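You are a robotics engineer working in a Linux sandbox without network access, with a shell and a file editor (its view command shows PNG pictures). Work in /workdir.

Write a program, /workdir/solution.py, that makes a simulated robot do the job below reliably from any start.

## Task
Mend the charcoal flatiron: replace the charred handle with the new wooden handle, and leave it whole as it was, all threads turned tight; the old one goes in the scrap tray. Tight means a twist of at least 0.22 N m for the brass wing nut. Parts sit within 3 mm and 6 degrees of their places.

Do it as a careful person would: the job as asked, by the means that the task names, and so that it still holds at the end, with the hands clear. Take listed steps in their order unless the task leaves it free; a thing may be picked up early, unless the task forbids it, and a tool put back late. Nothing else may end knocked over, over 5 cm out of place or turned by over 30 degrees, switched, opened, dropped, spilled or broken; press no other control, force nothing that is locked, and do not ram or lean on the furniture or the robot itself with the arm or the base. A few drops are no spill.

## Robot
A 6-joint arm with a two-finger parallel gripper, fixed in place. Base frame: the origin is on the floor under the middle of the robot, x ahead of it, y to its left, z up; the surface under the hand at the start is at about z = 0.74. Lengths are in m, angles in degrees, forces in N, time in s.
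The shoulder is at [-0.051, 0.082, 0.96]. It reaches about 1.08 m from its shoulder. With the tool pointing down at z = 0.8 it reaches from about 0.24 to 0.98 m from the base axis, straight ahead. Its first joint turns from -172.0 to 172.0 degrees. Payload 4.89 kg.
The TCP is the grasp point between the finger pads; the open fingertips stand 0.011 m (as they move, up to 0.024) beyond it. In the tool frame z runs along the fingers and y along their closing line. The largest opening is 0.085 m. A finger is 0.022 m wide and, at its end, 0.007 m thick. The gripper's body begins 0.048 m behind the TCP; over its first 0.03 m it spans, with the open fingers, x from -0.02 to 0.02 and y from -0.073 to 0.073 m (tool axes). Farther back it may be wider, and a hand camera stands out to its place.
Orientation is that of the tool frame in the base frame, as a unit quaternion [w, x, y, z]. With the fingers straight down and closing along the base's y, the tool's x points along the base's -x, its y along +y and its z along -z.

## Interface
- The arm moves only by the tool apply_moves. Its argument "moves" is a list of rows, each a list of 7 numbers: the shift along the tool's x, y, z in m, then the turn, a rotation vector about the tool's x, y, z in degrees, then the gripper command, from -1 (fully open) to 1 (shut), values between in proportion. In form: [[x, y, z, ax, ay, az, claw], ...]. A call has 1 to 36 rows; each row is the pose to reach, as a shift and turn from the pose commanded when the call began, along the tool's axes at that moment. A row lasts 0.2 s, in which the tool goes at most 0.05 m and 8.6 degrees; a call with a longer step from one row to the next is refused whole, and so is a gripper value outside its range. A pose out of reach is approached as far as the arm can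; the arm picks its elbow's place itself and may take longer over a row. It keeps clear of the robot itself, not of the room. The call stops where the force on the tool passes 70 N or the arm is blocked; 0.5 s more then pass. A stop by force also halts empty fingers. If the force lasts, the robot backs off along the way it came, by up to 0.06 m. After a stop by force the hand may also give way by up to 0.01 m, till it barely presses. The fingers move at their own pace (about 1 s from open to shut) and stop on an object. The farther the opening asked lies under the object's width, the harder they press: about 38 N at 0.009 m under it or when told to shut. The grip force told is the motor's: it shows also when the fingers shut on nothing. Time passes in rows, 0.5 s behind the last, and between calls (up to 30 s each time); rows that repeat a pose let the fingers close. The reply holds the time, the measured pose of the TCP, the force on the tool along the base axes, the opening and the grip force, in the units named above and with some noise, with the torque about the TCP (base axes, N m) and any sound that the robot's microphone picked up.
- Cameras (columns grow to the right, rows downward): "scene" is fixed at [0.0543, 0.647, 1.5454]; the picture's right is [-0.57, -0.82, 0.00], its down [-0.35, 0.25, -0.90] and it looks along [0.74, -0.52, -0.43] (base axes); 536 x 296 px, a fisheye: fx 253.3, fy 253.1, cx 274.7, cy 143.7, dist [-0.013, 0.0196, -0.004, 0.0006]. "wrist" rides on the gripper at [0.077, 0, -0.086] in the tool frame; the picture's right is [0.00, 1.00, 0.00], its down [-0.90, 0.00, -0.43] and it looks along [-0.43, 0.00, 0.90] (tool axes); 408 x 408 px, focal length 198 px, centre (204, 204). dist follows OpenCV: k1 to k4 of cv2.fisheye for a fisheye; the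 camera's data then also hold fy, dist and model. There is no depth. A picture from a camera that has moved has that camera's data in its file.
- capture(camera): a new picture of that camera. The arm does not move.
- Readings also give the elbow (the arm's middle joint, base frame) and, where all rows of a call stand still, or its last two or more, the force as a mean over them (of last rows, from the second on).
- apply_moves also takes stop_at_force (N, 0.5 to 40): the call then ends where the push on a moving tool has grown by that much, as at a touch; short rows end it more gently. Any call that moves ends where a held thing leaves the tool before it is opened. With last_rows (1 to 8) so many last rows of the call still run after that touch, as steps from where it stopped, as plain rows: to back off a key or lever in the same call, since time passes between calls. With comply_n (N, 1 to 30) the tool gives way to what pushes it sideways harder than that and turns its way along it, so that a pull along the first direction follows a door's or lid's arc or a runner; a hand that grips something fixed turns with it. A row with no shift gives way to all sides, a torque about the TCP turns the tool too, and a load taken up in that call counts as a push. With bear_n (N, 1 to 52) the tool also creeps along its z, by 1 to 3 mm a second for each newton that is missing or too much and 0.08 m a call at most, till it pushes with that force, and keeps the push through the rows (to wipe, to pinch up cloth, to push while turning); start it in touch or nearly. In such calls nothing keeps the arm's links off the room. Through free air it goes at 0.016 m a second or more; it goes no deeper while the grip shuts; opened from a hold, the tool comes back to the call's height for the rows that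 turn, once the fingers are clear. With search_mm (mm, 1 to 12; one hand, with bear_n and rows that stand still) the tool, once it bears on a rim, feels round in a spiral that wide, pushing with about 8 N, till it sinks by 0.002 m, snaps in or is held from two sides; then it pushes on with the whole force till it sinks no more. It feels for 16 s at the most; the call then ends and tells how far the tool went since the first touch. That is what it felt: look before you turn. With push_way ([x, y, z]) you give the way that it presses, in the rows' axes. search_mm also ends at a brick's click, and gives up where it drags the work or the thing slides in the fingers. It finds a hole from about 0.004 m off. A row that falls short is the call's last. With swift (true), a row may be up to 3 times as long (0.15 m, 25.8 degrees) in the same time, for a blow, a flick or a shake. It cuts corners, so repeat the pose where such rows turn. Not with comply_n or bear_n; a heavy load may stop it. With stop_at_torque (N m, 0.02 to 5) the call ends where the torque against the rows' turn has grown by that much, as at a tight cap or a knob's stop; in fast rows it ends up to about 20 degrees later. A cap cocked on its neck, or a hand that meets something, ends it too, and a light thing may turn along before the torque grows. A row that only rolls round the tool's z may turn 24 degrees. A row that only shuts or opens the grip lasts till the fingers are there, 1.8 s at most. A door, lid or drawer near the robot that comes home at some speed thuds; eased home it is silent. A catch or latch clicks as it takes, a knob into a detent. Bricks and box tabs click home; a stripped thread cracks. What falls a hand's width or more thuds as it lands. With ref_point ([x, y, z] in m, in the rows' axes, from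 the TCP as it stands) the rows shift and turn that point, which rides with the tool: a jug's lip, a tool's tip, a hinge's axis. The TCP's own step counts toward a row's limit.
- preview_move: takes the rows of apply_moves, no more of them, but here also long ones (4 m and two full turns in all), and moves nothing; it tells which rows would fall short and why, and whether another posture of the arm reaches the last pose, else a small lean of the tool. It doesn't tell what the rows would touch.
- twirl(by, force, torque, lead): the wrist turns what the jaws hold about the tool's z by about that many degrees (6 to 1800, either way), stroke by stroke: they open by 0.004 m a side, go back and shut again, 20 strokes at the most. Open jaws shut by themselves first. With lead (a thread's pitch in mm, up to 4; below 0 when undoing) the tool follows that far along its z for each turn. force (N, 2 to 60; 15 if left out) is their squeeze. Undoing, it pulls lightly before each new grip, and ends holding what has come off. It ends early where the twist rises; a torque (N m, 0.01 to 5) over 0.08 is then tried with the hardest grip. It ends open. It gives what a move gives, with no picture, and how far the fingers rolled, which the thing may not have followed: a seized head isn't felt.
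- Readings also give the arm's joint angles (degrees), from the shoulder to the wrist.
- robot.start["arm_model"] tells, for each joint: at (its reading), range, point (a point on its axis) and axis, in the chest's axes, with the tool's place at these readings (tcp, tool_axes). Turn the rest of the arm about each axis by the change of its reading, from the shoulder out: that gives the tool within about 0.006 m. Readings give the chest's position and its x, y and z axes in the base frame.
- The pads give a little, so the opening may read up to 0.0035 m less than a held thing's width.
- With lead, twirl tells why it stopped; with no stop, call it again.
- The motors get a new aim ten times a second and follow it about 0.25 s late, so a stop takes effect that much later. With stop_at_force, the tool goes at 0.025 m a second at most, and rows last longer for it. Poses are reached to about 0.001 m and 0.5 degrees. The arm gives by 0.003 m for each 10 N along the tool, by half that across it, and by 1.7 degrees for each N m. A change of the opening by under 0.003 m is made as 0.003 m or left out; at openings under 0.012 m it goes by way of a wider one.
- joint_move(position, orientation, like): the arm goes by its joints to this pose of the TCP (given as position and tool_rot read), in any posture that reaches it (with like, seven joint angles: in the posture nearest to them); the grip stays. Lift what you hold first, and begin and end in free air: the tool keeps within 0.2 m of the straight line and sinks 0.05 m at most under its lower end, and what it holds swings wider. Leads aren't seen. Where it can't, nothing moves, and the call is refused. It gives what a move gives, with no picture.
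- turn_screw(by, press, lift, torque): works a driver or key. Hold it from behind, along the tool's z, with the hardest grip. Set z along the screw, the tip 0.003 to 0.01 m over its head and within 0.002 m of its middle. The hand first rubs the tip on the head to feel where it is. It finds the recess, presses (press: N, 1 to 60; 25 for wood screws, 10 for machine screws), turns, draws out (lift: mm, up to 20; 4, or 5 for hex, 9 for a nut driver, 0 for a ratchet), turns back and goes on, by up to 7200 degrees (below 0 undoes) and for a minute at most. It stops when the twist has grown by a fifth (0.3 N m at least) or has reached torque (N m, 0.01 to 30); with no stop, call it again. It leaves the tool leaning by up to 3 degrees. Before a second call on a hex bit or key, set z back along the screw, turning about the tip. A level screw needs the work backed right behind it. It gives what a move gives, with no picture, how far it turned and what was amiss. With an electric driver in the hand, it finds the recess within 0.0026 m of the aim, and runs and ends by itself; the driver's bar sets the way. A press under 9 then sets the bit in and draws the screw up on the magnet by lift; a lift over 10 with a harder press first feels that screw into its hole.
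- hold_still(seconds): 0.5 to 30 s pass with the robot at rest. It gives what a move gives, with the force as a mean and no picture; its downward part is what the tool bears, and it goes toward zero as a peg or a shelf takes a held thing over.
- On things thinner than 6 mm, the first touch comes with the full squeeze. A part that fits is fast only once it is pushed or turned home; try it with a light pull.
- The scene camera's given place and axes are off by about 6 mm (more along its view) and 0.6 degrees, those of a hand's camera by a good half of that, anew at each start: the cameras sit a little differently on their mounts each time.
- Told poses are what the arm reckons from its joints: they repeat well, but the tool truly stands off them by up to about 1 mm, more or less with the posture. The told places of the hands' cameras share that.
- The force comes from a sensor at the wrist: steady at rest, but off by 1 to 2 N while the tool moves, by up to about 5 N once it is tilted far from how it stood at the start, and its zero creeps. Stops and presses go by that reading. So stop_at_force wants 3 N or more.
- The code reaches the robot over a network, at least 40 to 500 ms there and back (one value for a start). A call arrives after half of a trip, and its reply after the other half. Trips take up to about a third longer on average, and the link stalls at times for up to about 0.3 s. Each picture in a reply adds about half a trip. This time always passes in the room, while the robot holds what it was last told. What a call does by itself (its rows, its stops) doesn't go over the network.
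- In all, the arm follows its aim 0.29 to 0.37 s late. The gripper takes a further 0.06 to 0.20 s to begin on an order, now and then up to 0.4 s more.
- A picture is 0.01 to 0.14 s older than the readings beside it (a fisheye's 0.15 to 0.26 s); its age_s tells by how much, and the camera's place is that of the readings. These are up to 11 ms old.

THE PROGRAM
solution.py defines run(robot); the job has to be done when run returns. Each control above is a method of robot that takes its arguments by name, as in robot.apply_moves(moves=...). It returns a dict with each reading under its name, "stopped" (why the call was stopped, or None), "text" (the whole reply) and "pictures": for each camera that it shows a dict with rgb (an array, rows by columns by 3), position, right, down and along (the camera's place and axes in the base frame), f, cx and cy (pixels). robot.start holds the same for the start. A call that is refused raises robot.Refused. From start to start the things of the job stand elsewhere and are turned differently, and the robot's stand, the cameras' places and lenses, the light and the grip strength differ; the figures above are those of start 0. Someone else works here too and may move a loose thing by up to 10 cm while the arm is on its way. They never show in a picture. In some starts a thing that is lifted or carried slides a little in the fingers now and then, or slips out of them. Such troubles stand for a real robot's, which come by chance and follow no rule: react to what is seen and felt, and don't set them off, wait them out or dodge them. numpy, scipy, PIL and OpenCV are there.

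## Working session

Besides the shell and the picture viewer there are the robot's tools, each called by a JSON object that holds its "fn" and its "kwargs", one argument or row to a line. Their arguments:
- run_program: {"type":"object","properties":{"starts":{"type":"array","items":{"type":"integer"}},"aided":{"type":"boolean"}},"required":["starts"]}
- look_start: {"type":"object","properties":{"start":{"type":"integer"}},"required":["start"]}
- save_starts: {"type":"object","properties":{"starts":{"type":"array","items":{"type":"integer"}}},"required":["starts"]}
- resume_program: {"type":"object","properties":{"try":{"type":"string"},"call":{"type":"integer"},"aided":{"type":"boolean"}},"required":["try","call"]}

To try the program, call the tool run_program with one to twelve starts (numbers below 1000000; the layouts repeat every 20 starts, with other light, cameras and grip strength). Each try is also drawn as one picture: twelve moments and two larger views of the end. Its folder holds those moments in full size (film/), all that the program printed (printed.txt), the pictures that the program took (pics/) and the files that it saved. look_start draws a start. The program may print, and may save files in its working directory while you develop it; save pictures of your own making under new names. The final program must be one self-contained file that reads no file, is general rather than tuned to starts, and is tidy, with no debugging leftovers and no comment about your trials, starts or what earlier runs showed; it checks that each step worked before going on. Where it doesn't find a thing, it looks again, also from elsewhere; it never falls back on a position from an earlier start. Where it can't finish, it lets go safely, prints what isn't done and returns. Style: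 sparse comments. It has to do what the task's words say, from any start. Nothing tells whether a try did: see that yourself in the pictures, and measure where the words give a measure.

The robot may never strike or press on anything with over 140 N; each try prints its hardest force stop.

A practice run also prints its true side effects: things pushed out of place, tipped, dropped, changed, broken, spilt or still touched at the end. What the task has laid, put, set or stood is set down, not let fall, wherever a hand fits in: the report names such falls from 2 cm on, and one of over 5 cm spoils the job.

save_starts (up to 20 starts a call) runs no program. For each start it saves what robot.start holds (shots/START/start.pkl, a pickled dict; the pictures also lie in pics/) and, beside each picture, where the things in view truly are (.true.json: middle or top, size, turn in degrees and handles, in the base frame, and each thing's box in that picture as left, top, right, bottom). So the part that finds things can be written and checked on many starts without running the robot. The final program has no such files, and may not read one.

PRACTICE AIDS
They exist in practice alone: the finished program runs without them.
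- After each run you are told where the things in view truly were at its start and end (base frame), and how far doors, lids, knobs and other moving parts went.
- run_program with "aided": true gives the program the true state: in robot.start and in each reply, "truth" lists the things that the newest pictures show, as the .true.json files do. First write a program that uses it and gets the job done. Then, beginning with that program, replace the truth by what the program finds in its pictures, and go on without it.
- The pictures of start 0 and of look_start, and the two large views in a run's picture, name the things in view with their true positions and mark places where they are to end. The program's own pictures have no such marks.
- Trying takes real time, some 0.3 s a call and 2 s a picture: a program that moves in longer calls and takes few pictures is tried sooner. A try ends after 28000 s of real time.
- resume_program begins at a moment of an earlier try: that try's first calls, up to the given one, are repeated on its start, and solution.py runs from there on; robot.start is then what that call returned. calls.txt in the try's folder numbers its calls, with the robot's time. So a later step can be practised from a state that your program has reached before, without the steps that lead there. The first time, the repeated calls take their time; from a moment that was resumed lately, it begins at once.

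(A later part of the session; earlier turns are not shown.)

View /workdir/my/m.png

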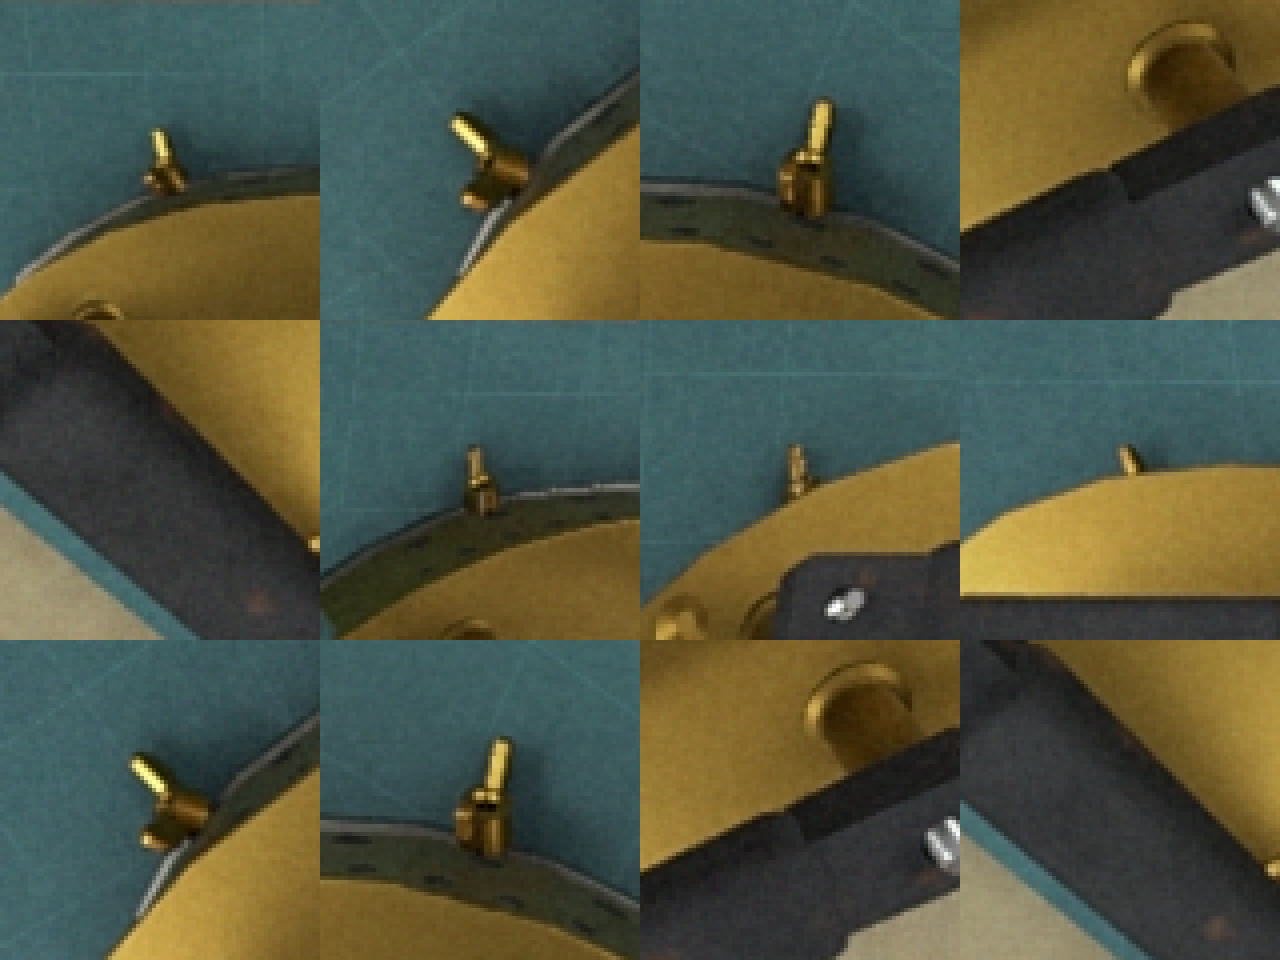

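```bash
cd /workdir && wc -l src/*.py && cat src/a_vision.py
```

```text
  393 src/a_vision.py
  166 src/b_arm.py
  461 src/c_bench.py
  341 src/d_job.py
   64 src/e_dev.py
 1425 total
"""Replaces the flatiron's charred handle with the new one, guided by the wrist camera and by touch."""
from contextlib import suppress
from itertools import chain, islice, product

import cv2
import numpy as np
from scipy.spatial.transform import Rotation

MM = 0.001
UP = np.array([0.0, 0.0, 1.0])


class Mishap(Exception):
    """A step went wrong and has to be begun again."""


# ---------------------------------------------------------------- geometry

def rotation(x, y, z):
    return cv2.Rodrigues(np.radians(np.array([x, y, z], float)))[0]


def rotation_vector(R):
    return np.degrees(Rotation.from_matrix(R).as_rotvec())


def bearing(v):
    return np.degrees(np.arctan2(v[1], v[0]))


def wrap(angle, period=360):
    return (angle + period / 2) % period - period / 2


def at_height(p, z):
    return np.array([p[0], p[1], z])


def apart(p, q):
    return np.hypot(p[0] - q[0], p[1] - q[1])


def ramp(x, zero, one):
    return np.clip((x - zero) / (one - zero), 0, 1)


class Pose:
    def __init__(self, R=np.eye(3), p=(0, 0, 0)):
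        self.R, self.p = R, np.array(p, float)

    def __matmul__(self, other):
        return Pose(self.R @ other.R, self.world(other.p))

    def inverse(self):
        return Pose(self.R.T, -self.p @ self.R)

    def world(self, points):
        return np.asarray(points) @ self.R.T + self.p

    def local(self, points):
        return (np.asarray(points) - self.p) @ self.R

    def raised(self, height):
        return Pose(self.R, self.p + height * UP)

    def backed(self, distance):
        return Pose(self.R, self.world([0, 0, -distance]))

    @property
    def yaw(self):
        return bearing(self.R[:, 0])

    @property
    def tilt(self):
        return np.degrees(np.arccos(np.clip(self.R[2, 2], -1, 1)))


def gap(a, b):
    """How far apart two poses are; a degree counts as 1.5 mm."""
    return np.linalg.norm(a.p - b.p) + 1.5 * MM * np.linalg.norm(rotation_vector(a.R.T @ b.R))


def level(yaw, p=(0, 0, 0)):
    return Pose(rotation(0, 0, yaw), p)


def tool_down(yaw, p=(0, 0, 0), lean=0):
    """The camera looks toward `yaw`; a positive lean raises it."""
    return Pose(rotation(0, 0, yaw) @ rotation(0, 180 + lean, 0), p)


# ---------------------------------------------------------------- the things (sizes in mm)

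def box(x0, x1, y, z0, z1):
    return prism([(x0, y), (x1, y)], z0, z1)


def prism(half_outline, z0, z1):
    return np.array([[x, side * y, z] for x, y in half_outline for side in (-1, 1) for z in (z0, z1)], float)


def mirrored(points, x_signs=(-1, 1)):
    return np.vstack([np.array(points, float) * [x, y, 1] for x in x_signs for y in (-1, 1)])


def disc(radius, z):
    a = np.arange(16) * np.pi / 8
    return np.column_stack([radius * np.cos(a), radius * np.sin(a), np.full(16, z)])


def colours(rgb):
    r, g, b = np.moveaxis(rgb, -1, 0)
    return (r - g) / (r + g + 4), (g - b) / (g + b + 4), (r + g + b) / 3


def teal(red, yellow, light):
    return ramp(red, -0.08, -0.14) * ramp(abs(yellow), 0.11, 0.07)


def brass(red, yellow, light):
    return ramp(yellow, 0.24, 0.36)


def lit_brass(red, yellow, light):
    return ramp(yellow, 0.24, 0.36) * ramp(red, 0.02, 0.07)


def wood(red, yellow, light):
    return ramp(red, 0.06, 0.10) * ramp(yellow, 0.37, 0.29)


def steel(red, yellow, light):
    return ramp(abs(red) + abs(yellow), 0.10, 0.05) * ramp(light, 65, 95)


def charcoal(red, yellow, light):
    return ramp(abs(red) + abs(yellow), 0.17, 0.10) * ramp(light, 95, 75)


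def uneven(red, yellow, light):
    return ramp(np.hypot(*np.gradient(np.log(light + 20))), 0.025, 0.06)


class Shape:
    """Convex parts, a test of their colour, and the RGB directions in which their outline stands out."""

    def __init__(self, name, parts, colour=None, *hues):
        self.name, self.colour, self.hues = name, colour, np.float32(hues).T
        self.parts = [part * MM for part in parts]
        self.low, self.high = (np.array([end(part, 0) for part in self.parts]) for end in (np.min, np.max))


class Body(Pose):
    def __init__(self, shape, pose):
        super().__init__(pose.R, pose.p)
        self.shape, self.support = shape, 0.0

    def corners(self):
        return self.world(np.vstack(self.shape.parts))

    def distance(self, points):
        q = self.local(points)[..., None, :]
        return np.linalg.norm(q - np.clip(q, self.shape.low, self.shape.high), axis=-1).min(-1)

    def covers(self, points, margin=0.0):
        return np.all(abs(self.local(points)[..., :2]) < self.shape.high.max(0)[:2] - margin)


# The iron's origin lies midway between the tops of its posts, x toward the nose; other things' lie at their foot.
LID = [(-87.6, 0), (-87.6, 29.7), (-83.5, 45.5), (-54, 51.3), (-14, 52.4), (26, 48.4), (62, 38), (95, 20.8),
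       (120.1, 1.5)]
IRON = Shape('flatiron', [prism(LID, -45.2, -43.6), box(-92.5, -88, 23.5, -48, -45)], lit_brass, (0.5, 0.5, -1))
ROUND_LID = Shape('all round the lid', [np.array([(k * x, side * k * y, -43) for x, y in edge for k in (0.94, 3)])
                                        for edge in zip(LID, LID[1:]) for side in (-1, 1)])
FIXTURES = Shape('posts and latch', [box(97, 122, 12, -60, -20)] + [part + [x, 0, 0] for x in (-68, 68) for part in (
    box(-13, 13, 13, -44, -38), box(-9, 9, 9, -44, 16), box(-18, 18, 14, 16, 34))])
HULL = Shape('hull', [box(x0, x1, y, -120, -43.6) for x0, x1, y in (
    (-94, -84, 42), (-84, 30, 53), (30, 50, 48), (50, 66, 42), (66, 82, 36), (82, 98, 28), (98, 121, 19))])
HANDLE_PARTS = [mirrored([(x, y, z) for x, y in ((81.1, 7), (79.7, 9.7), (77, 11)) for z in (0.2, 15.3)]),
                mirrored([(43, 10, 0), (41.6, 14.05, 4.5), (43, 14.05, 14.2), (43, 13.2, 17.7), (43.7, 10.5, 20.6),
                          (48.2, 11, 15.3), (48.9, 11, 0.2)])]
OLD = Shape('charred handle', HANDLE_PARTS, charcoal, (0, -1, 0), (-0.6, 0, 0.6))
NEW = Shape('new handle', HANDLE_PARTS, wood, (1, -1.3, 0.5), (0.1, -0.25, -0.25))
WING = [(x, 1.9, z) for x, z in ((6, 2.3), (14.7, 6.3), (17.7, 12.7), (17.4, 16.7), (13.6, 18.6), (6, 8.9))]
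NUT_PARTS = [np.vstack([disc(7.9, 0), disc(6.35, 10)]), mirrored(WING, [1]), mirrored(WING, [-1])]
NUT = Shape('wing nut', NUT_PARTS, brass, (0.2, 0.2, -1))
NUT_ON_BRASS = Shape('wing nut', NUT_PARTS, uneven)
TRAY = Shape('scrap tray', [box(-60, 60, 110, 20, 24)], steel)
TRAY_WALLS = Shape('walls', [box(x - 3, x + 3, 111, 0, 24) for x in (-58, 58)]
                   + [box(-60, 60, 3, 0, 24) + [0, y, 0] for y in (-108, 108)])
BOARD = Shape('work board', [box(-318.1, 318.1, 128.3, 0, 0)], teal, (-1, 0.3, 0.7))

TABLE_GUESS = 0.74
BOARD_THICKNESS, POST_HEIGHT, LID_DROP, TRAY_FLOOR = 0.012, 0.120, 0.042, 0.004
STUDS, STUD_HEIGHT = (-0.068, 0.068), 0.023
HANDLE_END, HANDLE_TOP, HANDLE_WIDTH, HANDLE_HALF_LENGTH = 0.016, 0.0208, 0.028, 0.081
CORE = np.array([0, 0, HANDLE_TOP / 2])  # the middle of a handle, and about that of a nut
PITCH, THREAD_TURNS = 0.001, 6


# ---------------------------------------------------------------- vision

def hull_order(px):
    return cv2.convexHull(px.astype(np.float32), returnPoints=False)[:, 0]


def edge_normals(polygon):
    edge = np.roll(polygon, -1, 0) - polygon
    length = np.linalg.norm(edge, axis=1) + 1e-9
    return edge[:, ::-1] * [1, -1] / length[:, None], length


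def outside(px, polygon):
    normals, _ = edge_normals(polygon)
    return (px @ normals.T - np.sum(normals * polygon, 1)).max(1)


class View:
    """A wrist picture, white-balanced on the board. `eye` is the camera's pose in the tool frame."""

    def __init__(self, picture, tool, opening, eye):
        self.tool, self.eye = tool, eye
        self.f, self.centre = picture['f'], np.array([picture['cx'], picture['cy']]) - 0.5
        self.rgb = picture['rgb'].astype(np.float32)
        board = self.rgb[teal(*colours(cv2.blur(self.rgb, (5, 5)))) > 0.9]
        if len(board) > 1000:
            self.rgb *= np.float32([66, 100, 102.5]) / np.median(board, 0)
        out = [0, opening / MM / 2, 0]
        finger = [box(-11, 11, 4, -12, 25) + out + [0, 4, 0], box(-18, 18, 20, -48, -8) + out + [0, 20, 0]]
        hand = [part * [1, side, 1] for part in finger for side in (-1, 1)] + [box(-20, 20, 110, -70, -48)]
        self.screens = self.polygons(Body(Shape('hand', hand), tool))

    def project(self, points):
        q = (self.tool @ self.eye).local(points)
        return self.centre + self.f * q[:, :2] / np.maximum(q[:, 2:], 0.005)

    def cast(self, px, z):
        camera = self.tool @ self.eye
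        rays = np.column_stack([(px - self.centre) / self.f, np.ones(len(px))]) @ camera.R.T
        return camera.p + rays * (z - camera.p[2]) / np.minimum(rays[:, 2:], -0.05)

    def polygons(self, body):
        return [px[hull_order(px)] for px in (self.project(body.world(part)) for part in body.shape.parts)]

    def masked(self, image, hidden_by):
        image, hidden = np.float32(image), np.zeros(image.shape, np.uint8)
        for polygon in self.screens + [polygon for body in hidden_by for polygon in self.polygons(body)]:
            cv2.fillConvexPoly(hidden, np.int32(np.clip(polygon, -9999, 9999)), 1)
        return image * (1 - cv2.dilate(hidden, np.ones((5, 5))))

    def likeness(self, colour, hidden_by=()):
        return self.masked(colour(*colours(cv2.GaussianBlur(self.rgb, (0, 0), 0.8))), hidden_by)

    def sample(self, image, points):
        px = self.project(points.reshape(-1, 3)).astype(np.float32).reshape(*points.shape[:2], 2)
        return cv2.remap(image, px[..., 0], px[..., 1], cv2.INTER_LINEAR)

    def spots(self, shape, near, span, least, hidden_by=(), unseen=0.0):
        """Rough level poses within `span` (x, y) of `near` where the shape's footprint has its colour, best first.

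        `unseen` is how far hidden places count as having that colour.
        """
        size = max(np.linalg.norm(part[:, :2], axis=1).max() for part in shape.parts)
        cell, heights = min(size / 14, 0.003), shape.parts[0][:, 2]
        x, y = np.meshgrid(*(np.arange(-half - size, half + size, cell) for half in span))
        plane = near.world(np.stack([x, y, 0 * x + (2 * heights.max() + heights.min()) / 3], -1))
        plan = self.sample(self.likeness(shape.colour, hidden_by), plane)
        plan += unseen * (1 - self.sample(self.masked(np.ones(self.rgb.shape[:2]), hidden_by), plane))
        half, score, yaws = int(size / cell) + 6, np.zeros_like(plan), np.zeros_like(plan)
        for yaw in range(0, 180, 5):
            footprint = np.zeros((2 * half + 1, 2 * half + 1), np.float32)
            for part in shape.parts:
                px = level(yaw).world(part)[:, :2] / cell + half
                cv2.fillConvexPoly(footprint, np.int32(16 * px[hull_order(px)]), 1, shift=4)
            rim = cv2.dilate(footprint, np.ones((11, 11))) - cv2.dilate(footprint, np.ones((3, 3)))
            match = cv2.filter2D(plan, -1, footprint / footprint.sum() - rim / rim.sum())
            yaws[match > score] = yaw
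            score = np.maximum(score, match)
        score[(abs(x) > span[0]) | (abs(y) > span[1])] = 0
        for _ in range(6):
            i = np.unravel_index(score.argmax(), score.shape)
            if score[i] > least:
                yield Body(shape, near @ level(yaws[i], [x[i], y[i], 0]))
            score[np.hypot(x - x[i], y - y[i]) < 1.4 * size] = 0

    def outline(self, body, screens):
        """Points on the body's visible outline, in its own frame, with their outward normals in the picture."""
        polygons, points, normals = self.polygons(body), [], []
        for k, part in enumerate(body.shape.parts):
            corners = part[hull_order(self.project(body.world(part)))]
            normal, length = edge_normals(polygons[k])
            run = np.r_[0, np.cumsum(length)]
            s = np.linspace(0, run[-1], int(np.clip(run[-1] / 2, 12, 400)))[1:-1]
            j = np.searchsorted(run, s) - 1
            t = ((s - run[j]) / length[j])[:, None]
            on_edge = corners[j] * (1 - t) + np.roll(corners, -1, 0)[j] * t
            px = self.project(body.world(on_edge))
            seen = np.all((px > 4) & (px < np.array(self.rgb.shape[1::-1]) - 5), 1)
            for other in polygons[:k] + polygons[k + 1:]:
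                seen &= outside(px, other) > -0.3
            for screen in screens:
                seen &= outside(px, screen) > 2
            points.append(on_edge[seen])
            normals.append(normal[j][seen])
        return np.vstack(points), np.vstack(normals)

    def edges(self, px, normals, hues, reach):
        """Where one of the hues falls most steeply along each normal, and how steeply."""
        s, profile = np.arange(-reach - 1, reach + 1.1, 0.5), 0
        for side in (-1, 0, 1):
            at = np.float32((px + side * normals[:, ::-1] * [1, -1])[:, None] + s[:, None] * normals[:, None])
            profile += cv2.remap(self.rgb, at[..., 0], at[..., 1], cv2.INTER_LINEAR, None, cv2.BORDER_REPLICATE) / 3
        fall, s = ((profile[:, :-4] + profile[:, 1:-3] - profile[:, 3:-1] - profile[:, 4:]) @ hues).max(-1), s[2:-2]
        i = np.clip(np.argmax(fall * (1 - 0.3 * (s / reach) ** 2), 1), 1, len(s) - 2)
        a, b, c = (fall[np.arange(len(px)), i + k] for k in (-1, 0, 1))
        offset = s[i] + 0.5 * np.clip(0.5 * (a - c) / np.minimum(a - 2 * b + c, -1e-3), -1, 1)
        return px + offset[:, None] * normals, b


def fit(views, bodies, slack, reaches=(7, 4, 2.5, 2), axes=np.eye(3)):
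    """Moves bodies till their outlines lie on the pictures' edges; `support` is the share that then does.

    `bodies` run from front to back. `slack` holds, for those that may move (the camera may be one), the
    likely error along and about the axes, in mm and degrees.
    """
    start = {body: Pose(body.R, body.p) for body in slack}
    x = np.zeros(6 * len(slack))

    def misfit(x, marks):
        for body, d in zip(slack, x.reshape(-1, 6)):
            d = d * slack[body]
            body.R, body.p = rotation(*axes @ d[3:]) @ start[body].R, start[body].p + axes @ d[:3] * MM
        return np.concatenate([[]] + [np.sum((view.project(body.world(points)) - found) * normals, 1)
                                      for view, body, points, normals, found in marks])

    for reach in reaches:
        marks, expected = [], dict.fromkeys(slack, 5)
        for view in views:
            screens = list(view.screens)
            for body in bodies:
                points, normals = view.outline(body, screens) if body in slack else ([], [])
                if len(points):
                    found, strength = view.edges(view.project(body.world(points)), normals, body.shape.hues, reach)
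                    clear = strength > 14
                    marks.append((view, body, points[clear], normals[clear], found[clear]))
                    expected[body] += len(points)
                screens += view.polygons(body)
        for _ in range(4):
            r = misfit(x, marks)
            J = np.column_stack([(misfit(x + 0.01 * e, marks) - r) / 0.01 for e in np.eye(len(x))])
            weighted = J.T / (1 + (5 * r / reach) ** 2)
            x -= np.linalg.solve(weighted @ J + np.eye(len(x)), weighted @ r + x)
        misfit(x, marks)
    for body in slack:
        body.support = np.sum(abs(misfit(x, [mark for mark in marks if mark[1] is body])) < 0.7) / expected[body]


def best_fit(views, shape, guesses, slack, hidden_by=(), **options):
    bodies = [Body(shape, guess) for guess in guesses]
    for body in bodies:
        fit(views, [*hidden_by, body], {body: slack}, **options)
    return max(bodies, key=lambda body: body.support, default=Body(shape, Pose()))


def trace_handle(views, handle, hidden_by):
    """Shifts and turns a handle till its middle line has its colour in all views, from end to end and no farther."""
    images = [cv2.GaussianBlur(view.likeness(handle.shape.colour, hidden_by), (0, 0), 3) for view in views]
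    along, random = np.linspace(-1.35, 1.35, 37), np.random.default_rng(0)
    weights = np.where(abs(along) < 1, 1, -2)
    mean, spread = np.r_[handle.world(CORE), handle.R[:, 0]], np.diag([0.025] * 3 + [0.3] * 3) ** 2
    for _ in range(14):
        lines = random.multivariate_normal(mean, spread, 3000)
        lines[:, 3:] /= np.linalg.norm(lines[:, 3:], axis=1)[:, None]
        points = lines[:, None, :3] + HANDLE_HALF_LENGTH * along[:, None] * lines[:, None, 3:]
        score = sum(view.sample(image, points) @ weights for view, image in zip(views, images))
        best = lines[np.argsort(-score)[:80]]
        mean, spread = best.mean(0), 1.5 * np.cov(best.T)
    R = Rotation.align_vectors([mean[3:]], [handle.R[:, 0]])[0].as_matrix() @ handle.R
    return Pose(R, mean[:3] - R @ CORE)


def rolled(handle, angle):
    R = rotation(angle, 0, 0)
    return handle @ Pose(R, CORE - R @ CORE)


def resting_nuts():
    """The ways that a wing nut comes to rest round the origin: on its foot, on its side, on its wings."""
    for tilt, roll in ((0, 0), (97, 15), (97, -15), (121, 0), (180, 0)):
        R = rotation(tilt, 0, 0) @ rotation(0, 0, roll)
        corners = Body(NUT, Pose(R)).corners()
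        rest = Pose(R, -at_height(R @ [0, 0, 0.008], corners[:, 2].min()))
        yield from (level(yaw) @ rest for yaw in range(0, 360 if tilt % 180 else 180, 20))
```

```bash
cd /workdir && cat src/b_arm.py src/c_bench.py
```

```text
# ---------------------------------------------------------------- the arm

SHUT, PINCH, WIDE, WIDER, FULL = 0.0, 0.026, 0.047, 0.056, 0.085
FINGERTIP, PADS = 0.024, np.array([0, 0, 0.015])
ROLL_LIMIT = 168


def jaw(width):
    return float(np.clip(1 - 2 * width / FULL, -1, 1))


def roll_steps(start, end):
    return np.linspace(start, end, int(abs(end - start) / 23) + 2)[1:]


def between(a, b, step=0.04, extra_turn=0, bow=np.zeros(3)):
    """The poses from a to b, a row apart, on a line that bends out by `bow`."""
    turn = wrap(b.yaw - a.yaw) + extra_turn
    rest = rotation_vector(a.R.T @ rotation(0, 0, -turn) @ b.R)
    length = np.linalg.norm(b.p - a.p) + np.pi * np.linalg.norm(bow)
    n = int(max(length / step, (abs(turn) + np.linalg.norm(rest)) / 8.2)) + 1
    for t in np.arange(1, n + 1) / n:
        yield Pose(rotation(0, 0, t * turn) @ a.R @ rotation(*t * rest),
                   a.p + t * (b.p - a.p) + np.sin(np.pi * t) * bow)


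def hand_balls(width):
    """Rows of x, y, z and radius that fill the fingers, the gripper and its camera."""
    half = width / MM / 2
    tip = FINGERTIP / MM - 13 * ((half - 6) / 36.5) ** 2
    finger = [(half + 4, tip - 5, 5), (half + 4, tip - 18, 5), (half + 6, tip - 31, 7), (half + 18, tip - 46, 12),
              (half / 2 + 42, -55, 13), (57, -78, 14), (20, -66, 16)]
    body = [(0, 0, -105, 40), (0, 0, -150, 42), (0, 0, -195, 45), (0, 0, -242, 58), (77, 0, -92, 28), (45, 0, -115, 25)]
    return np.array([(x, side * y, z, r) for y, z, r in finger for x in (-6, 6) for side in (-1, 1)] + body) * MM


class Arm:
    """Keeps track of the commanded pose (`aim`), which the rows of each call start from."""

    def __init__(self, robot):
        self.robot, self.reading = robot, robot.start
        self.aim, self.width, self.zero = self.tool, FULL, np.zeros(3)
        self.shoulder = np.add(robot.start['chest position'], robot.start['arm_model']['point'][0])
        picture = robot.start['pictures']['wrist']
        axes = Rotation.from_matrix(np.column_stack([picture[key] for key in ('right', 'down', 'along')]))
        self.eye = self.tool.inverse() @ Pose(axes.as_matrix(), picture['position'])

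    @property
    def tool(self):
        w, x, y, z = self.reading['tool_rot']
        return Pose(Rotation.from_quat([x, y, z, w]).as_matrix(), self.reading['position'])

    @property
    def force(self):
        return self.reading.get('mean force', self.reading['contact_force']) - self.zero

    @property
    def twist(self):
        return self.reading['moment'][2]

    @property
    def wrist(self):
        return self.reading['joint angles'][-1]

    @property
    def opening(self):
        return self.reading['opening']

    @property
    def gripping(self):
        return self.reading['grip_force'] > 10 and self.opening > 0.003

    def tare(self):
        self.zero = self.zero + self.force

    def posture(self, pose):
        """The places of the first wrist joint and of the forearm's end, and the last joint's angle."""
        z = pose.R[:, 2]
        wrist = pose.p - 0.242 * z - self.shoulder
        swing = bearing(wrist) - np.degrees(np.arcsin(0.1333 / max(np.hypot(*wrist[:2]), 0.14)))
        across = level(swing).R[:, 1]
        link = np.cross(z, across) / np.linalg.norm(np.cross(z, across))
        angle = np.degrees(np.arctan2(z @ np.cross(pose.R[:, 0], link), -link @ pose.R[:, 0]))
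        joint = self.shoulder + wrist - 0.0997 * link
        return joint, joint - 0.1333 * across, angle

    def roll_at(self, pose):
        return self.posture(pose)[2]

    def reaches(self, pose, spare=0.004, spare_roll=6):
        _, end, angle = self.posture(pose)
        swing, span = bearing(end - self.shoulder), np.linalg.norm(end - self.shoulder)
        clear_of_stand = swing > -107 and apart(end, self.shoulder) > np.interp(swing, (40, 55, 100), (0.23, 0.28, 0.35))
        return clear_of_stand and span < 0.807 - spare and abs(angle) < ROLL_LIMIT + 4 - spare_roll

    def balls(self, pose, width):
        balls = hand_balls(width)
        return np.vstack([pose.world(balls[:, :3]), self.posture(pose)[:2]]), np.r_[balls[:, 3], 0.065, 0.065]

    def run(self, rows, **options):
        """Returns why a call with options was stopped, if it was."""
        self.reading = self.robot.apply_moves(moves=[[*map(float, row[:6]), jaw(row[6])] for row in rows], **options)
        *last, self.width = rows[-1]
        shift, stopped = np.array(last[:3], float), self.reading['stopped']
        if not stopped:
            self.aim = self.aim @ Pose(rotation(*last[3:]), shift)
        elif "row's line" in self.reading['text'] and shift @ shift > MM ** 2:
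            done = shift @ self.aim.local(self.tool.p) / (shift @ shift)
            self.aim = self.aim @ Pose(rotation(*done * np.array(last[3:])), done * shift)
        else:
            self.aim = self.tool
        if stopped and not options:
            raise Mishap(stopped)
        return stopped

    def follow(self, path, width=None, **options):
        width, start = self.width if width is None else width, self.aim
        for part in np.array_split(path, (len(path) + 19) // 20):
            way, steps = [self.aim, *part], [self.aim.inverse() @ pose for pose in part]
            if stopped := self.run([[*step.p, *rotation_vector(step.R), width] for step in steps], **options):
                return stopped
            if not options and gap(self.aim, self.tool) > 0.012:
                self.aim = self.tool
                reached = np.argmin([gap(pose, self.aim) for pose in way])
                self.move(way[max(reached - 2, 0)], step=0.005, stop_at_force=8)
                raise Mishap('the arm fell short')
        if np.linalg.norm(self.aim.p - start.p) > 0.03 and not options:
            drift = self.aim.inverse() @ self.tool
            self.aim = self.aim @ Pose(rotation(*rotation_vector(drift.R) / 4), drift.p / 4)

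    def move(self, pose, width=None, step=0.04, settle=0, **options):
        return self.follow([*between(self.aim, pose, step)] + [pose] * settle, width, **options)

    def roll(self, angle, settle=0):
        self.run([[0, 0, 0, 0, 0, a, self.width] for a in [*roll_steps(0, angle)] + [angle] * settle])

    def jaws(self, width):
        self.run([[0, 0, 0, 0, 0, 0, width]] * 3)

    def bear(self, force, limit):
        """Steps down till the tool bears this force, or up if it is a pull; False if it doesn't within the limit."""
        for _ in range(round(limit / (1.5 * MM))):
            if self.force[2] / force > 1:
                break
            self.move(self.aim.raised(-np.sign(force) * 1.5 * MM), settle=3)
        return self.force[2] / force > 1

    def touch(self, depth, force=2.5, step=1.5 * MM):
        """Lowers the tool by at most `depth`, till it bears on something."""
        goal, held = self.aim.raised(-depth), self.gripping
        for _ in range(5):
            self.move(goal, step=step, settle=2, stop_at_force=force + 1.5)
            if held and not self.gripping:
                raise Mishap('the held thing slipped out')
            if self.bear(force, 4.5 * MM):
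                return True
            if self.aim.p[2] < goal.p[2] + MM:
                break
        return False

    def look(self):
        self.reading = self.robot.hold_still(seconds=0.5)
        picture = self.robot.capture(camera='wrist')['pictures']['wrist']
        return View(picture, self.tool, self.opening, self.eye)


# ---------------------------------------------------------------- finding, picking and placing

LOOSE = (8, 8, 8, 8, 8, 8)
BOARD_SURROUNDS = (0.49, 0.30)


def low_grip(yaw, lean=0, p=(0, 0, 0)):
    """The tool with its pads over a point of a surface and its fingertips just clear of it."""
    R = tool_down(yaw, lean=lean).R
    dip = FINGERTIP * np.cos(np.radians(lean)) + 0.011 * abs(np.sin(np.radians(lean)))
    return Pose(R, at_height(-R @ PADS, dip + 0.002) + p)


def base_of(body, up=UP):
    """The frame of the face that a thing would lie on, in the thing's own frame."""
    if body.shape is NUT:
        return Pose()
    roll = max((0, 90, 180, 270), key=lambda roll: body.R @ rotation(roll, 0, 0) @ UP @ up)
    return rolled(Pose(), roll) @ Pose(p=(HANDLE_TOP - HANDLE_WIDTH) / 2 * UP * (roll % 180 > 0))


def centre(body):
    return body.world(CORE)


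def stands(handle):
    return abs(handle.R[2, 0]) > 0.95


def squared(held):
    """The pads centre a thing and turn it till one of its axes lies along their closing line."""
    axis = held.R[:, np.argmax(abs(held.R[1]))]
    R = Rotation.align_vectors([[0, np.sign(axis[1]), 0]], [axis])[0].as_matrix() @ held.R
    return Pose(R, held.world(CORE) * [1, 0, 1] - R @ CORE)


def straightened(tool, point):
    """Takes a slight lean out of a tool pose, about a point in the tool frame."""
    if tool.tilt < 177:
        return tool
    upright = tool_down(tool.yaw + 180)
    return Pose(upright.R, tool.world(point) - upright.world(point))


def eased(tool):
    return tool if tool.tilt > 148 else tool_down(tool.yaw + 180, tool.p)


class Bench:
    """What is known of the things on the table, and the hand's ways of seeing and moving them."""

    def __init__(self, robot):
        self.arm = Arm(robot)
        self.iron = self.board = self.tray = None
        self.loose = []
        self.held = None  # a body in the tool frame

    def stud(self, x, height=HANDLE_END):
        return self.iron.world([x, 0, height])

    def fittings(self, iron):
        return [Body(NUT, iron @ Pose(p=[x, 0, HANDLE_END])) for x in STUDS] + [Body(OLD, iron)]

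    def bulk(self):
        return [Body(HULL, self.iron), Body(FIXTURES, self.iron)]

    def hiding(self, body):
        return self.bulk() if body.p[2] < self.iron.p[2] - LID_DROP - 0.015 else []

    def outward(self):
        across = self.iron.R[:, 1]
        return across * np.sign(across @ (self.iron.p - self.arm.shoulder))

    def floor_at(self, p):
        step = TRAY_FLOOR if self.tray and self.tray.covers(p) else 0 if self.board.covers(p) else -BOARD_THICKNESS
        return at_height(p, self.board.p[2] + step)

    def others(self, body):
        return [other for other in self.loose
                if not body or other.shape is not body.shape or (body.shape is NUT and apart(other.p, body.p) > 0.02)]

    def note(self, body):
        self.loose = self.others(body) + [body]

    # ------------------------------------------------------------ getting about

    def clearance(self, points, besides=None):
        things = self.bulk() + self.others(besides) + ([Body(TRAY_WALLS, self.tray)] if self.tray else [])
        return np.min([thing.distance(points) for thing in things], 0)

    def room(self, tool, width, besides=None):
        """The least gaps from the hand and its load to the things around, and to the table or board."""
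        points, radii = self.arm.balls(tool, width)
        if not self.board:
            return 1, tool.p[2] - TABLE_GUESS - 0.25
        floor = np.minimum(points[:, 2] - self.board.p[2] + BOARD_THICKNESS, self.board.distance(points)) - radii
        if self.held:
            line = np.linspace(-1, 1, 9)[:, None] * [self.held.shape.high[:, 0].max() - 0.012, 0, 0] + CORE
            points, radii = np.vstack([points, (tool @ self.held).world(line)]), np.r_[radii, [0.015] * 9]
        return np.min(self.clearance(points, besides) - radii), floor.min()

    def passable(self, tool, width):
        arm = self.arm
        if self.held and tool.world(self.held.corners())[:, 2].min() < self.board.p[2] + 0.025:
            return False
        reached = arm.reaches(tool, 0, 0) or apart(tool.p, arm.aim.p) < 0.1 and not arm.reaches(arm.aim, 0, 0)
        return reached and min(self.room(tool, width)) > 0.025

    def travel(self, goal, width=None):
        """Up, across and down to the goal, by the lowest way that is clear."""
        arm, start = self.arm, self.arm.aim
        if gap(start, goal) < 0.025:
            return arm.move(goal, width)
        widest = max(arm.opening, width or 0)
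        ends = [[end for end in (pose.raised(0.02 * k) for k in range(16))
                 if all(self.passable(step, widest) for step in [end, *between(end, eased(end))])]
                for pose in (start, goal)]
        inward = level(bearing(arm.shoulder - (start.p + goal.p) / 2)).R[:, 0]
        bows = (0 * UP, 0.04 * UP, 0.04 * UP + 0.15 * inward)
        for a, b in sorted(product(*ends), key=lambda pair: pair[0].p[2] + pair[1].p[2]):
            for extra_turn, bow in product((0, -360 * np.sign(wrap(b.yaw - a.yaw))), bows):
                across = [*between(eased(a), eased(b), 0.04, extra_turn, bow)]
                if all(self.passable(step, widest) for step in across):
                    if a.p[2] > start.p[2]:
                        arm.move(a)
                    arm.follow([*between(a, eased(a)), *across, *between(eased(b), b)], width)
                    if b.p[2] > goal.p[2]:
                        arm.move(goal)
                    return
        raise Mishap('there is no clear way for the hand')

    def choose(self, options, width, besides=None):
        """Of (cost, tool poses, anything more), the cheapest that the hand gets to, if there is one."""
        best, least = None, np.inf
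        for option in sorted(options, key=lambda option: option[0]):
            cost, tools = option[:2]
            if cost >= least:
                break
            way = [tool.backed(back).raised(lift) for back, lift in ((0, 0), (0.025, 0), (0.05, 0), (0.05, 0.06))
                   for tool in tools]
            if all(self.arm.reaches(pose) for pose in way):
                things, floor = np.min([self.room(pose, width, besides) for pose in way], 0)
                stretched = not all(self.arm.reaches(pose, 0.03) for pose in way)
                cost += 40 * max(0, 0.015 - things) + stretched + np.ptp([self.arm.roll_at(t) for t in tools]) / 400
                if things > 0 and floor > -0.001 and cost < least:
                    best, least = option[1:], cost
        return best

    # ------------------------------------------------------------ looking

    def look_from(self, yaw, p, width=FULL):
        """Looks down from as near to this place as the arm reaches."""
        arm, pose = self.arm, tool_down(yaw, p)
        for _ in range(60):
            if abs(arm.roll_at(pose)) > ROLL_LIMIT - 2:
                pose = pose @ level(-15 * np.sign(arm.roll_at(pose)))
            elif not arm.reaches(pose):
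                pose.p[:2] += 0.02 * (arm.shoulder - pose.p)[:2] * np.sign(apart(pose.p, arm.shoulder) - 0.55)
        self.travel(pose, width)
        return arm.look()

    def look_at(self, point, yaw, slant, distance):
        """Looks at a point toward about this yaw and slant from the vertical, along a free line of sight."""
        options = []
        for swing, tip, back in product(range(-180, 180, 20), {slant, min(slant, 30), 15, 0}, (0, 0.04, 0.09, 0.15)):
< truncated lines 334-340 >
...re is no place to look from')
        self.travel(best[0][0], FULL)
        return self.arm.look()

    def spot_iron(self, view, near, span, height_slack):
        spots = [view.spots(IRON, level(yaw, near), (span, span), 0.3) for yaw in (0, 180)]
        for iron in chain([Body(IRON, self.iron)] if self.iron else [], *spots):
            fit([view], self.fittings(iron) + [iron], {iron: (10, 10, height_slack, 0, 0, 8)}, (10, 6, 4))
            fit([view], self.fittings(iron) + [iron], {iron: (3, 3, height_slack, 0, 0, 2)}, (4, 2))
            if iron.support > 0.7:
                return iron

    def find_iron(self):
        arm, board_height = self.arm, TABLE_GUESS + BOARD_THICKNESS
        sweep, view = bearing(arm.aim.p - arm.shoulder), arm.look()
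        for k in range(12):
            rows, columns = np.nonzero(view.likeness(teal) > 0.8)
            if len(rows) > 200 and k % 4 < 3:
                place = np.median(view.cast(np.column_stack([columns, rows]), board_height), 0)
            else:
                sweep += 45 if sweep < 90 else -200
                place = level(sweep, arm.shoulder).world([0.6, 0, 0])
            self.swing_to(bearing(place - arm.shoulder))
            view = self.look_from(bearing(place - arm.shoulder), at_height(place, TABLE_GUESS + 0.3))
            if iron := self.spot_iron(view, at_height(view.tool.p, board_height + POST_HEIGHT), 0.3, 20):
                self.iron = iron
                return True
        raise Mishap('no flatiron is in sight')

    def swing_to(self, direction):
        """Goes round the shoulder, not across it."""
        arm = self.arm
        while abs(left := direction - bearing(arm.aim.p - arm.shoulder)) > 60:
            turn = level(50 * np.sign(left), arm.shoulder)
            self.travel(turn @ Pose(arm.aim.R, arm.aim.p - arm.shoulder))

    def overview(self, along=0.0, across=0.0):
        outward = self.outward()
        return self.look_from(bearing(outward), self.iron.world([along, 0, 0.168]) + (across - 0.03) * outward)

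    def survey(self, height_slack=0):
        """Looks over the board and notes where the iron, the board and the things on it are."""
        view = self.overview()
        iron = self.spot_iron(view, self.iron.p, 0.2, height_slack)
        if not iron:
            height = self.iron.p[2]
            self.find_iron()
            self.iron.p[2] = height
            raise Mishap('the flatiron was not in its place')
        self.iron, floor = iron, iron.raised(-POST_HEIGHT)
        guesses = islice(view.spots(BOARD, floor, (0.2, 0.2), 0.2), 1)
        board = best_fit([view], BOARD, guesses, (20, 20, 0, 0, 0, 8), self.bulk(), reaches=(14, 8, 4, 2))
        self.board = board if board.support > 0.6 else self.board
        if not self.board:
            raise Mishap('the work board was not made out')
        self.tray = next(self.detect(view, TRAY, 0.45), self.tray)
        if not any(stands(body) or self.seated(body) for body in self.loose if body.shape is NEW):
            for handle in islice(self.detect(view, NEW), 1):
                self.note(handle)
        for nut in self.detect(view, NUT, 0.18):
            self.note(nut)
        return view

    def overviews(self):
        yield self.survey()
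        for along, across in ((0.2, 0), (0.15, 0.14), (-0.15, 0.14), (-0.2, 0), (-0.1, -0.14), (0.15, -0.14)):
            yield self.overview(along, across)

    def brassy(self):
        """The things that could be mistaken for a nut."""
        return self.bulk() + [body for body in self.loose if body.shape is NEW]

    def detect(self, view, shape, least=0.28):
        return view.spots(shape, self.board, BOARD_SURROUNDS, least, self.brassy() if shape is NUT else self.bulk())

    def track_iron(self, view, in_front=()):
        iron = Body(IRON, self.iron)
        fit([view], [*in_front, *self.fittings(iron), iron], {iron: (2, 2, 0, 0, 0, 1)})
        if iron.support < 0.6:
            raise Mishap('the flatiron has moved')
        self.iron = iron

    def calibrate(self):
        """Finds the camera's true pose on the hand from four views, and the iron's height by touch."""
        arm = self.arm
        views = [self.survey(height_slack=20)]
        iron, board = self.iron, self.board
        for wrist, x in ((-135, -0.06), (-45, 0.06), (45, 0.06), (135, -0.06)):
            place = self.stud(x, 0.085)
            views.append(self.look_from(arm.roll_at(tool_down(0, place)) - wrist, place))
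        bodies = self.fittings(iron) + [iron, board]
        fit(views, bodies, {iron: (8, 8, 8, 0, 0, 3), board: (8, 8, 8, 0, 0, 3), arm.eye: (5, 5, 2, 1, 1, 1)})
        above = Pose(arm.aim.R, self.stud(0, 0.085))
        arm.move(above, SHUT)
        arm.move(Pose(above.R, self.stud(0, HANDLE_TOP + FINGERTIP + 0.018)), settle=3)
        arm.tare()
        touched = arm.touch(0.036)
        height = arm.tool.p[2] - HANDLE_TOP - FINGERTIP - 0.0004
        arm.move(above)
        if touched:
            iron.p[2], board.p[2] = height, height - POST_HEIGHT
            fit(views, bodies, {iron: (8, 8, 0, 0, 0, 3), board: (8, 8, 0, 0, 0, 3), arm.eye: (5, 5, 9, 1, 1, 1)})
        if not touched or iron.support < 0.8:
            raise Mishap('the views and the touch do not agree')
        self.loose = [Body(OLD, iron)]
        return True

    def seated(self, handle):
        ends = self.iron.local(handle.world([[x, 0, 0] for x in STUDS]))
        return handle.tilt < 12 and np.all(abs(abs(ends) - [STUDS[1], 0, 0]) < 3 * MM)

    def examine_handle(self, handle):
        """Looks at a handle from two sides, which tells its pose and which way up it lies."""
        away = bearing(handle.p - self.arm.shoulder)
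        yaw = away + wrap(bearing(handle.R[:, 2 if stands(handle) else 0]) - away, 180)
        views = [self.look_at(centre(handle), yaw + side, 45, 0.18) for side in (-60, 60)]
        traced = trace_handle(views, handle, self.hiding(handle))
        guesses = [rolled(pose, angle) for pose in (traced, handle) for angle in range(0, 360, 45)]
        return best_fit(views, handle.shape, guesses, LOOSE, self.hiding(traced))

    def find_handle(self, shape):
        """Examines the likeliest places first, looking over the board from ever new sides."""
        tried = []
        for k, view in enumerate(self.overviews()):
            guesses = [body for body in self.loose if body.shape is shape] + list(self.detect(view, shape))
            for drop in (0, LID_DROP):
                guesses += islice(view.spots(shape, self.iron.raised(-drop), (0.07, 0.05), 0.3), 1)
            fitted = [best_fit([view], shape, [guess], LOOSE, self.hiding(guess)) for guess in guesses]
            for _, guess in sorted(zip(fitted, guesses), key=lambda pair: -pair[0].support)[:3]:
                if all(np.linalg.norm(centre(guess) - p) > 0.02 for p in tried):
                    tried.append(centre(guess))
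                    handle = self.examine_handle(guess)
                    if handle.support > (0.6 if k else 0.68):
                        self.note(handle)
                        return handle
        raise Mishap(f'the {shape.name} is not in sight')

    def examine_nut(self, rough):
        """Looks closely at a brass spot and gives the nut there, if there is one."""
        away = bearing(rough.p - self.arm.shoulder)
        views = [self.look_at(rough.p, away - 40, 25, 0.15)]
        self.loose = self.others(rough)
        spots = views[0].spots(NUT, Pose(p=self.floor_at(rough.p)), (0.11, 0.11), 0.2, self.brassy())
        for spot in sorted(spots, key=lambda spot: apart(spot.p, rough.p)):
            views.append(self.look_at(spot.p, away + 40, 25, 0.15))
            guesses = [Pose(p=self.floor_at(spot.p)) @ rest for rest in resting_nuts()]
            self.note(best_fit(views, NUT, guesses, (4, 4, 0.3, 0, 0, 12), self.bulk()))
            return self.loose[-1]

    def nut_on_lid(self, view):
        """On the smooth lid a nut shows as an uneven patch."""
        self.track_iron(view)
        hidden_by = [Body(ROUND_LID, self.iron), Body(FIXTURES, self.iron), *self.loose]
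        spot = next(view.spots(NUT_ON_BRASS, self.iron.raised(-LID_DROP), (0.1, 0.052), 0.37, hidden_by), None)
        return spot and Body(NUT, spot)

    def nut_on_iron(self):
        """Looks at the lid and the handle from both sides."""
        for side in (-30, 30, 150, 210):
            view = self.look_at(self.stud(0, -LID_DROP), bearing(self.outward()) + side, 30, 0.2)
            on_handle = view.spots(NUT, self.iron.raised(HANDLE_TOP), (0.05, 0.004), 0.45)
            if nut := self.nut_on_lid(view) or next(on_handle, None):
                return nut

    def nut_on(self, x, view):
        guesses = [level(self.iron.yaw + yaw, self.stud(x, HANDLE_END + lift))
                   for yaw in range(0, 180, 20) for lift in (0, 0.005)]
        nut = best_fit([view], NUT, guesses, (0.4, 0.4, 2, 0, 0, 12), reaches=(5, 3, 2))
        return nut if nut.support > 0.4 else None

    def look_at_stud(self, x):
        view = self.look_from(bearing(self.outward()), self.stud(x, 0.07), WIDE)
        self.arm.tare()
        self.track_iron(view)
        return self.nut_on(x, view)

    def look_at_held(self):
        """Measures how the held thing sits in the fingers now."""
        arm, held = self.arm, self.held
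        view = arm.look()
        if not arm.gripping:
            raise Mishap(f'the {held.shape.name} slipped out')
        arm.tare()
        pads, slide = Pose(p=PADS), 0.003 if held.shape is NUT else 0.008
        seen = Body(held.shape, Pose())
        for shifts, leans in (([0], [0]), (range(-4, 5), [0, -10, 10, -22, 22])):
            guesses = [view.tool @ pads @ Pose(rotation(0, lean, 0), [slide * shift, 0, 0]) @ pads.inverse() @ held
                       for shift in shifts for lean in leans]
            other = best_fit([view], held.shape, guesses, (4, 1, 3, 0, 4, 1.5), axes=view.tool.R)
            seen = other if other.support > seen.support + 0.06 else seen
            if seen.support > 0.8:
                break
        if seen.support < 0.48:
            raise Mishap(f'the {held.shape.name} was not made out in the fingers')
        self.held = Body(held.shape, view.tool.inverse() @ seen)
        return view, seen

    # ------------------------------------------------------------ picking and placing

    def take(self, body, tool, shut, blind=False):
        """Grips the body with the tool at this pose, after a last look from just above it, and lifts it."""
        arm = self.arm
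        self.travel(tool.backed(0.05), WIDER if blind else WIDE)
        if not blind:
            seen = best_fit([arm.look()], body.shape, [body], (3, 3, 0.3, 0, 0, 4), self.hiding(body))
            if seen.support < 0.45 or apart(seen.p, body.p) > 0.008:
                raise Mishap(f'the {body.shape.name} has moved')
            turn = level(rotation_vector(seen.R @ body.R.T)[2], at_height(centre(seen), centre(body)[2]))
            tool, body = turn @ Pose(tool.R, tool.p - centre(body)), seen
            arm.move(tool.backed(0.045))
        arm.move(tool, step=0.004, stop_at_force=6)
        if np.linalg.norm(arm.aim.p - tool.p) > 0.012:
            raise Mishap(f'the fingers met something beside the {body.shape.name}')
        arm.jaws(shut)
        if not arm.gripping:
            raise Mishap(f'the fingers missed the {body.shape.name}')
        held = arm.tool.inverse() @ body
        self.held, self.loose = Body(body.shape, held if blind else squared(held)), self.others(body)
        self.lift()

    def lift(self):
        arm = self.arm
        way = arm.aim.raised(0.03) if arm.aim.tilt > 145 else arm.aim.backed(0.04)
        if stopped := arm.move(way, step=0.005, stop_at_force=12):
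            raise Mishap(stopped)

    def set_down(self, tool):
        """Lowers the held thing onto what lies under it at this pose of the tool, and lets go."""
        arm = self.arm
        self.travel(tool.raised(0.035))
        arm.move(tool.raised(0.03), settle=3)
        arm.tare()
        if not arm.touch(0.055, step=2.5 * MM):
            raise Mishap('nothing was felt under the held thing')
        placed = Body(self.held.shape, arm.tool @ self.held)
        if arm.tool.p[2] > tool.p[2] + 0.008:
            self.loose.append(Body(NUT, Pose(p=self.floor_at(placed.p))))
            raise Mishap('the held thing touched too early')
        self.let_go()
        self.note(placed)
        return placed

    def let_go(self):
        arm, self.held = self.arm, None
        arm.move(arm.aim.raised(0.7 * MM))
        arm.jaws(max(WIDE, arm.opening))
        arm.move(arm.aim.backed(0.06), step=0.012)

    def natural_grip(self):
        """The tool in the frame of the surface that the held thing will lie on."""
        return (self.held @ base_of(self.held, -UP)).inverse()

    def put_aside(self, grip=None, regrips=()):
        """Sets the held thing on an open part of the board, with the tool at `grip` over the place."""
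        arm, grip, options = self.arm, grip or self.natural_grip(), []
        corners = Body(self.held.shape, grip @ self.held).corners() * [1, 1, 0]
        outline = np.vstack([corners[hull_order(corners[:, :2] / MM)] * share for share in (1, 0.7, 0.35, 0)])
        for x, y, yaw in product(np.linspace(-0.29, 0.29, 25), np.linspace(-0.1, 0.1, 7), range(0, 360, 30)):
            place = self.board @ level(yaw, [x, y, 0])
            footprint, tool = place.world(outline), place @ grip
            free = self.board.covers(footprint, 0.008) and not (self.tray and self.tray.covers(place.p))
            if free and (room := self.clearance(footprint).min()) > 0.015:
                cost = (10 * max(0, 0.085 - room) + apart(place.p, arm.aim.p) + apart(place.p, arm.shoulder)
                        + abs(arm.roll_at(tool) - arm.wrist) / 2000)
                options.append((cost, [tool] + [place @ regrip for regrip in regrips]))
        if not (best := self.choose(options, WIDE)):
            raise Mishap(f'there is no free place for the {self.held.shape.name}')
        self.set_down(best[0][0])

    def withdraw(self):
        """Puts down what the hand holds and takes the hand clear."""
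        arm, troubles = self.arm, (Mishap, self.arm.robot.Refused)
        for _ in range(3):
            with suppress(*troubles):
                if self.held and arm.gripping:
                    self.lift()
                    with suppress(Mishap):
                        self.look_at_held()
                    if arm.gripping:
                        self.put_aside()
        with suppress(*troubles):
            if self.held and arm.gripping:
                arm.touch(arm.aim.p[2] - self.board.p[2], step=0.004)
        self.held = None
        with suppress(*troubles):
            arm.jaws(max(WIDE, arm.opening))
            if self.iron and arm.aim.p[2] < self.stud(0, 0.08)[2]:
                arm.move(arm.aim.backed(0.05), step=0.005, stop_at_force=12)
```

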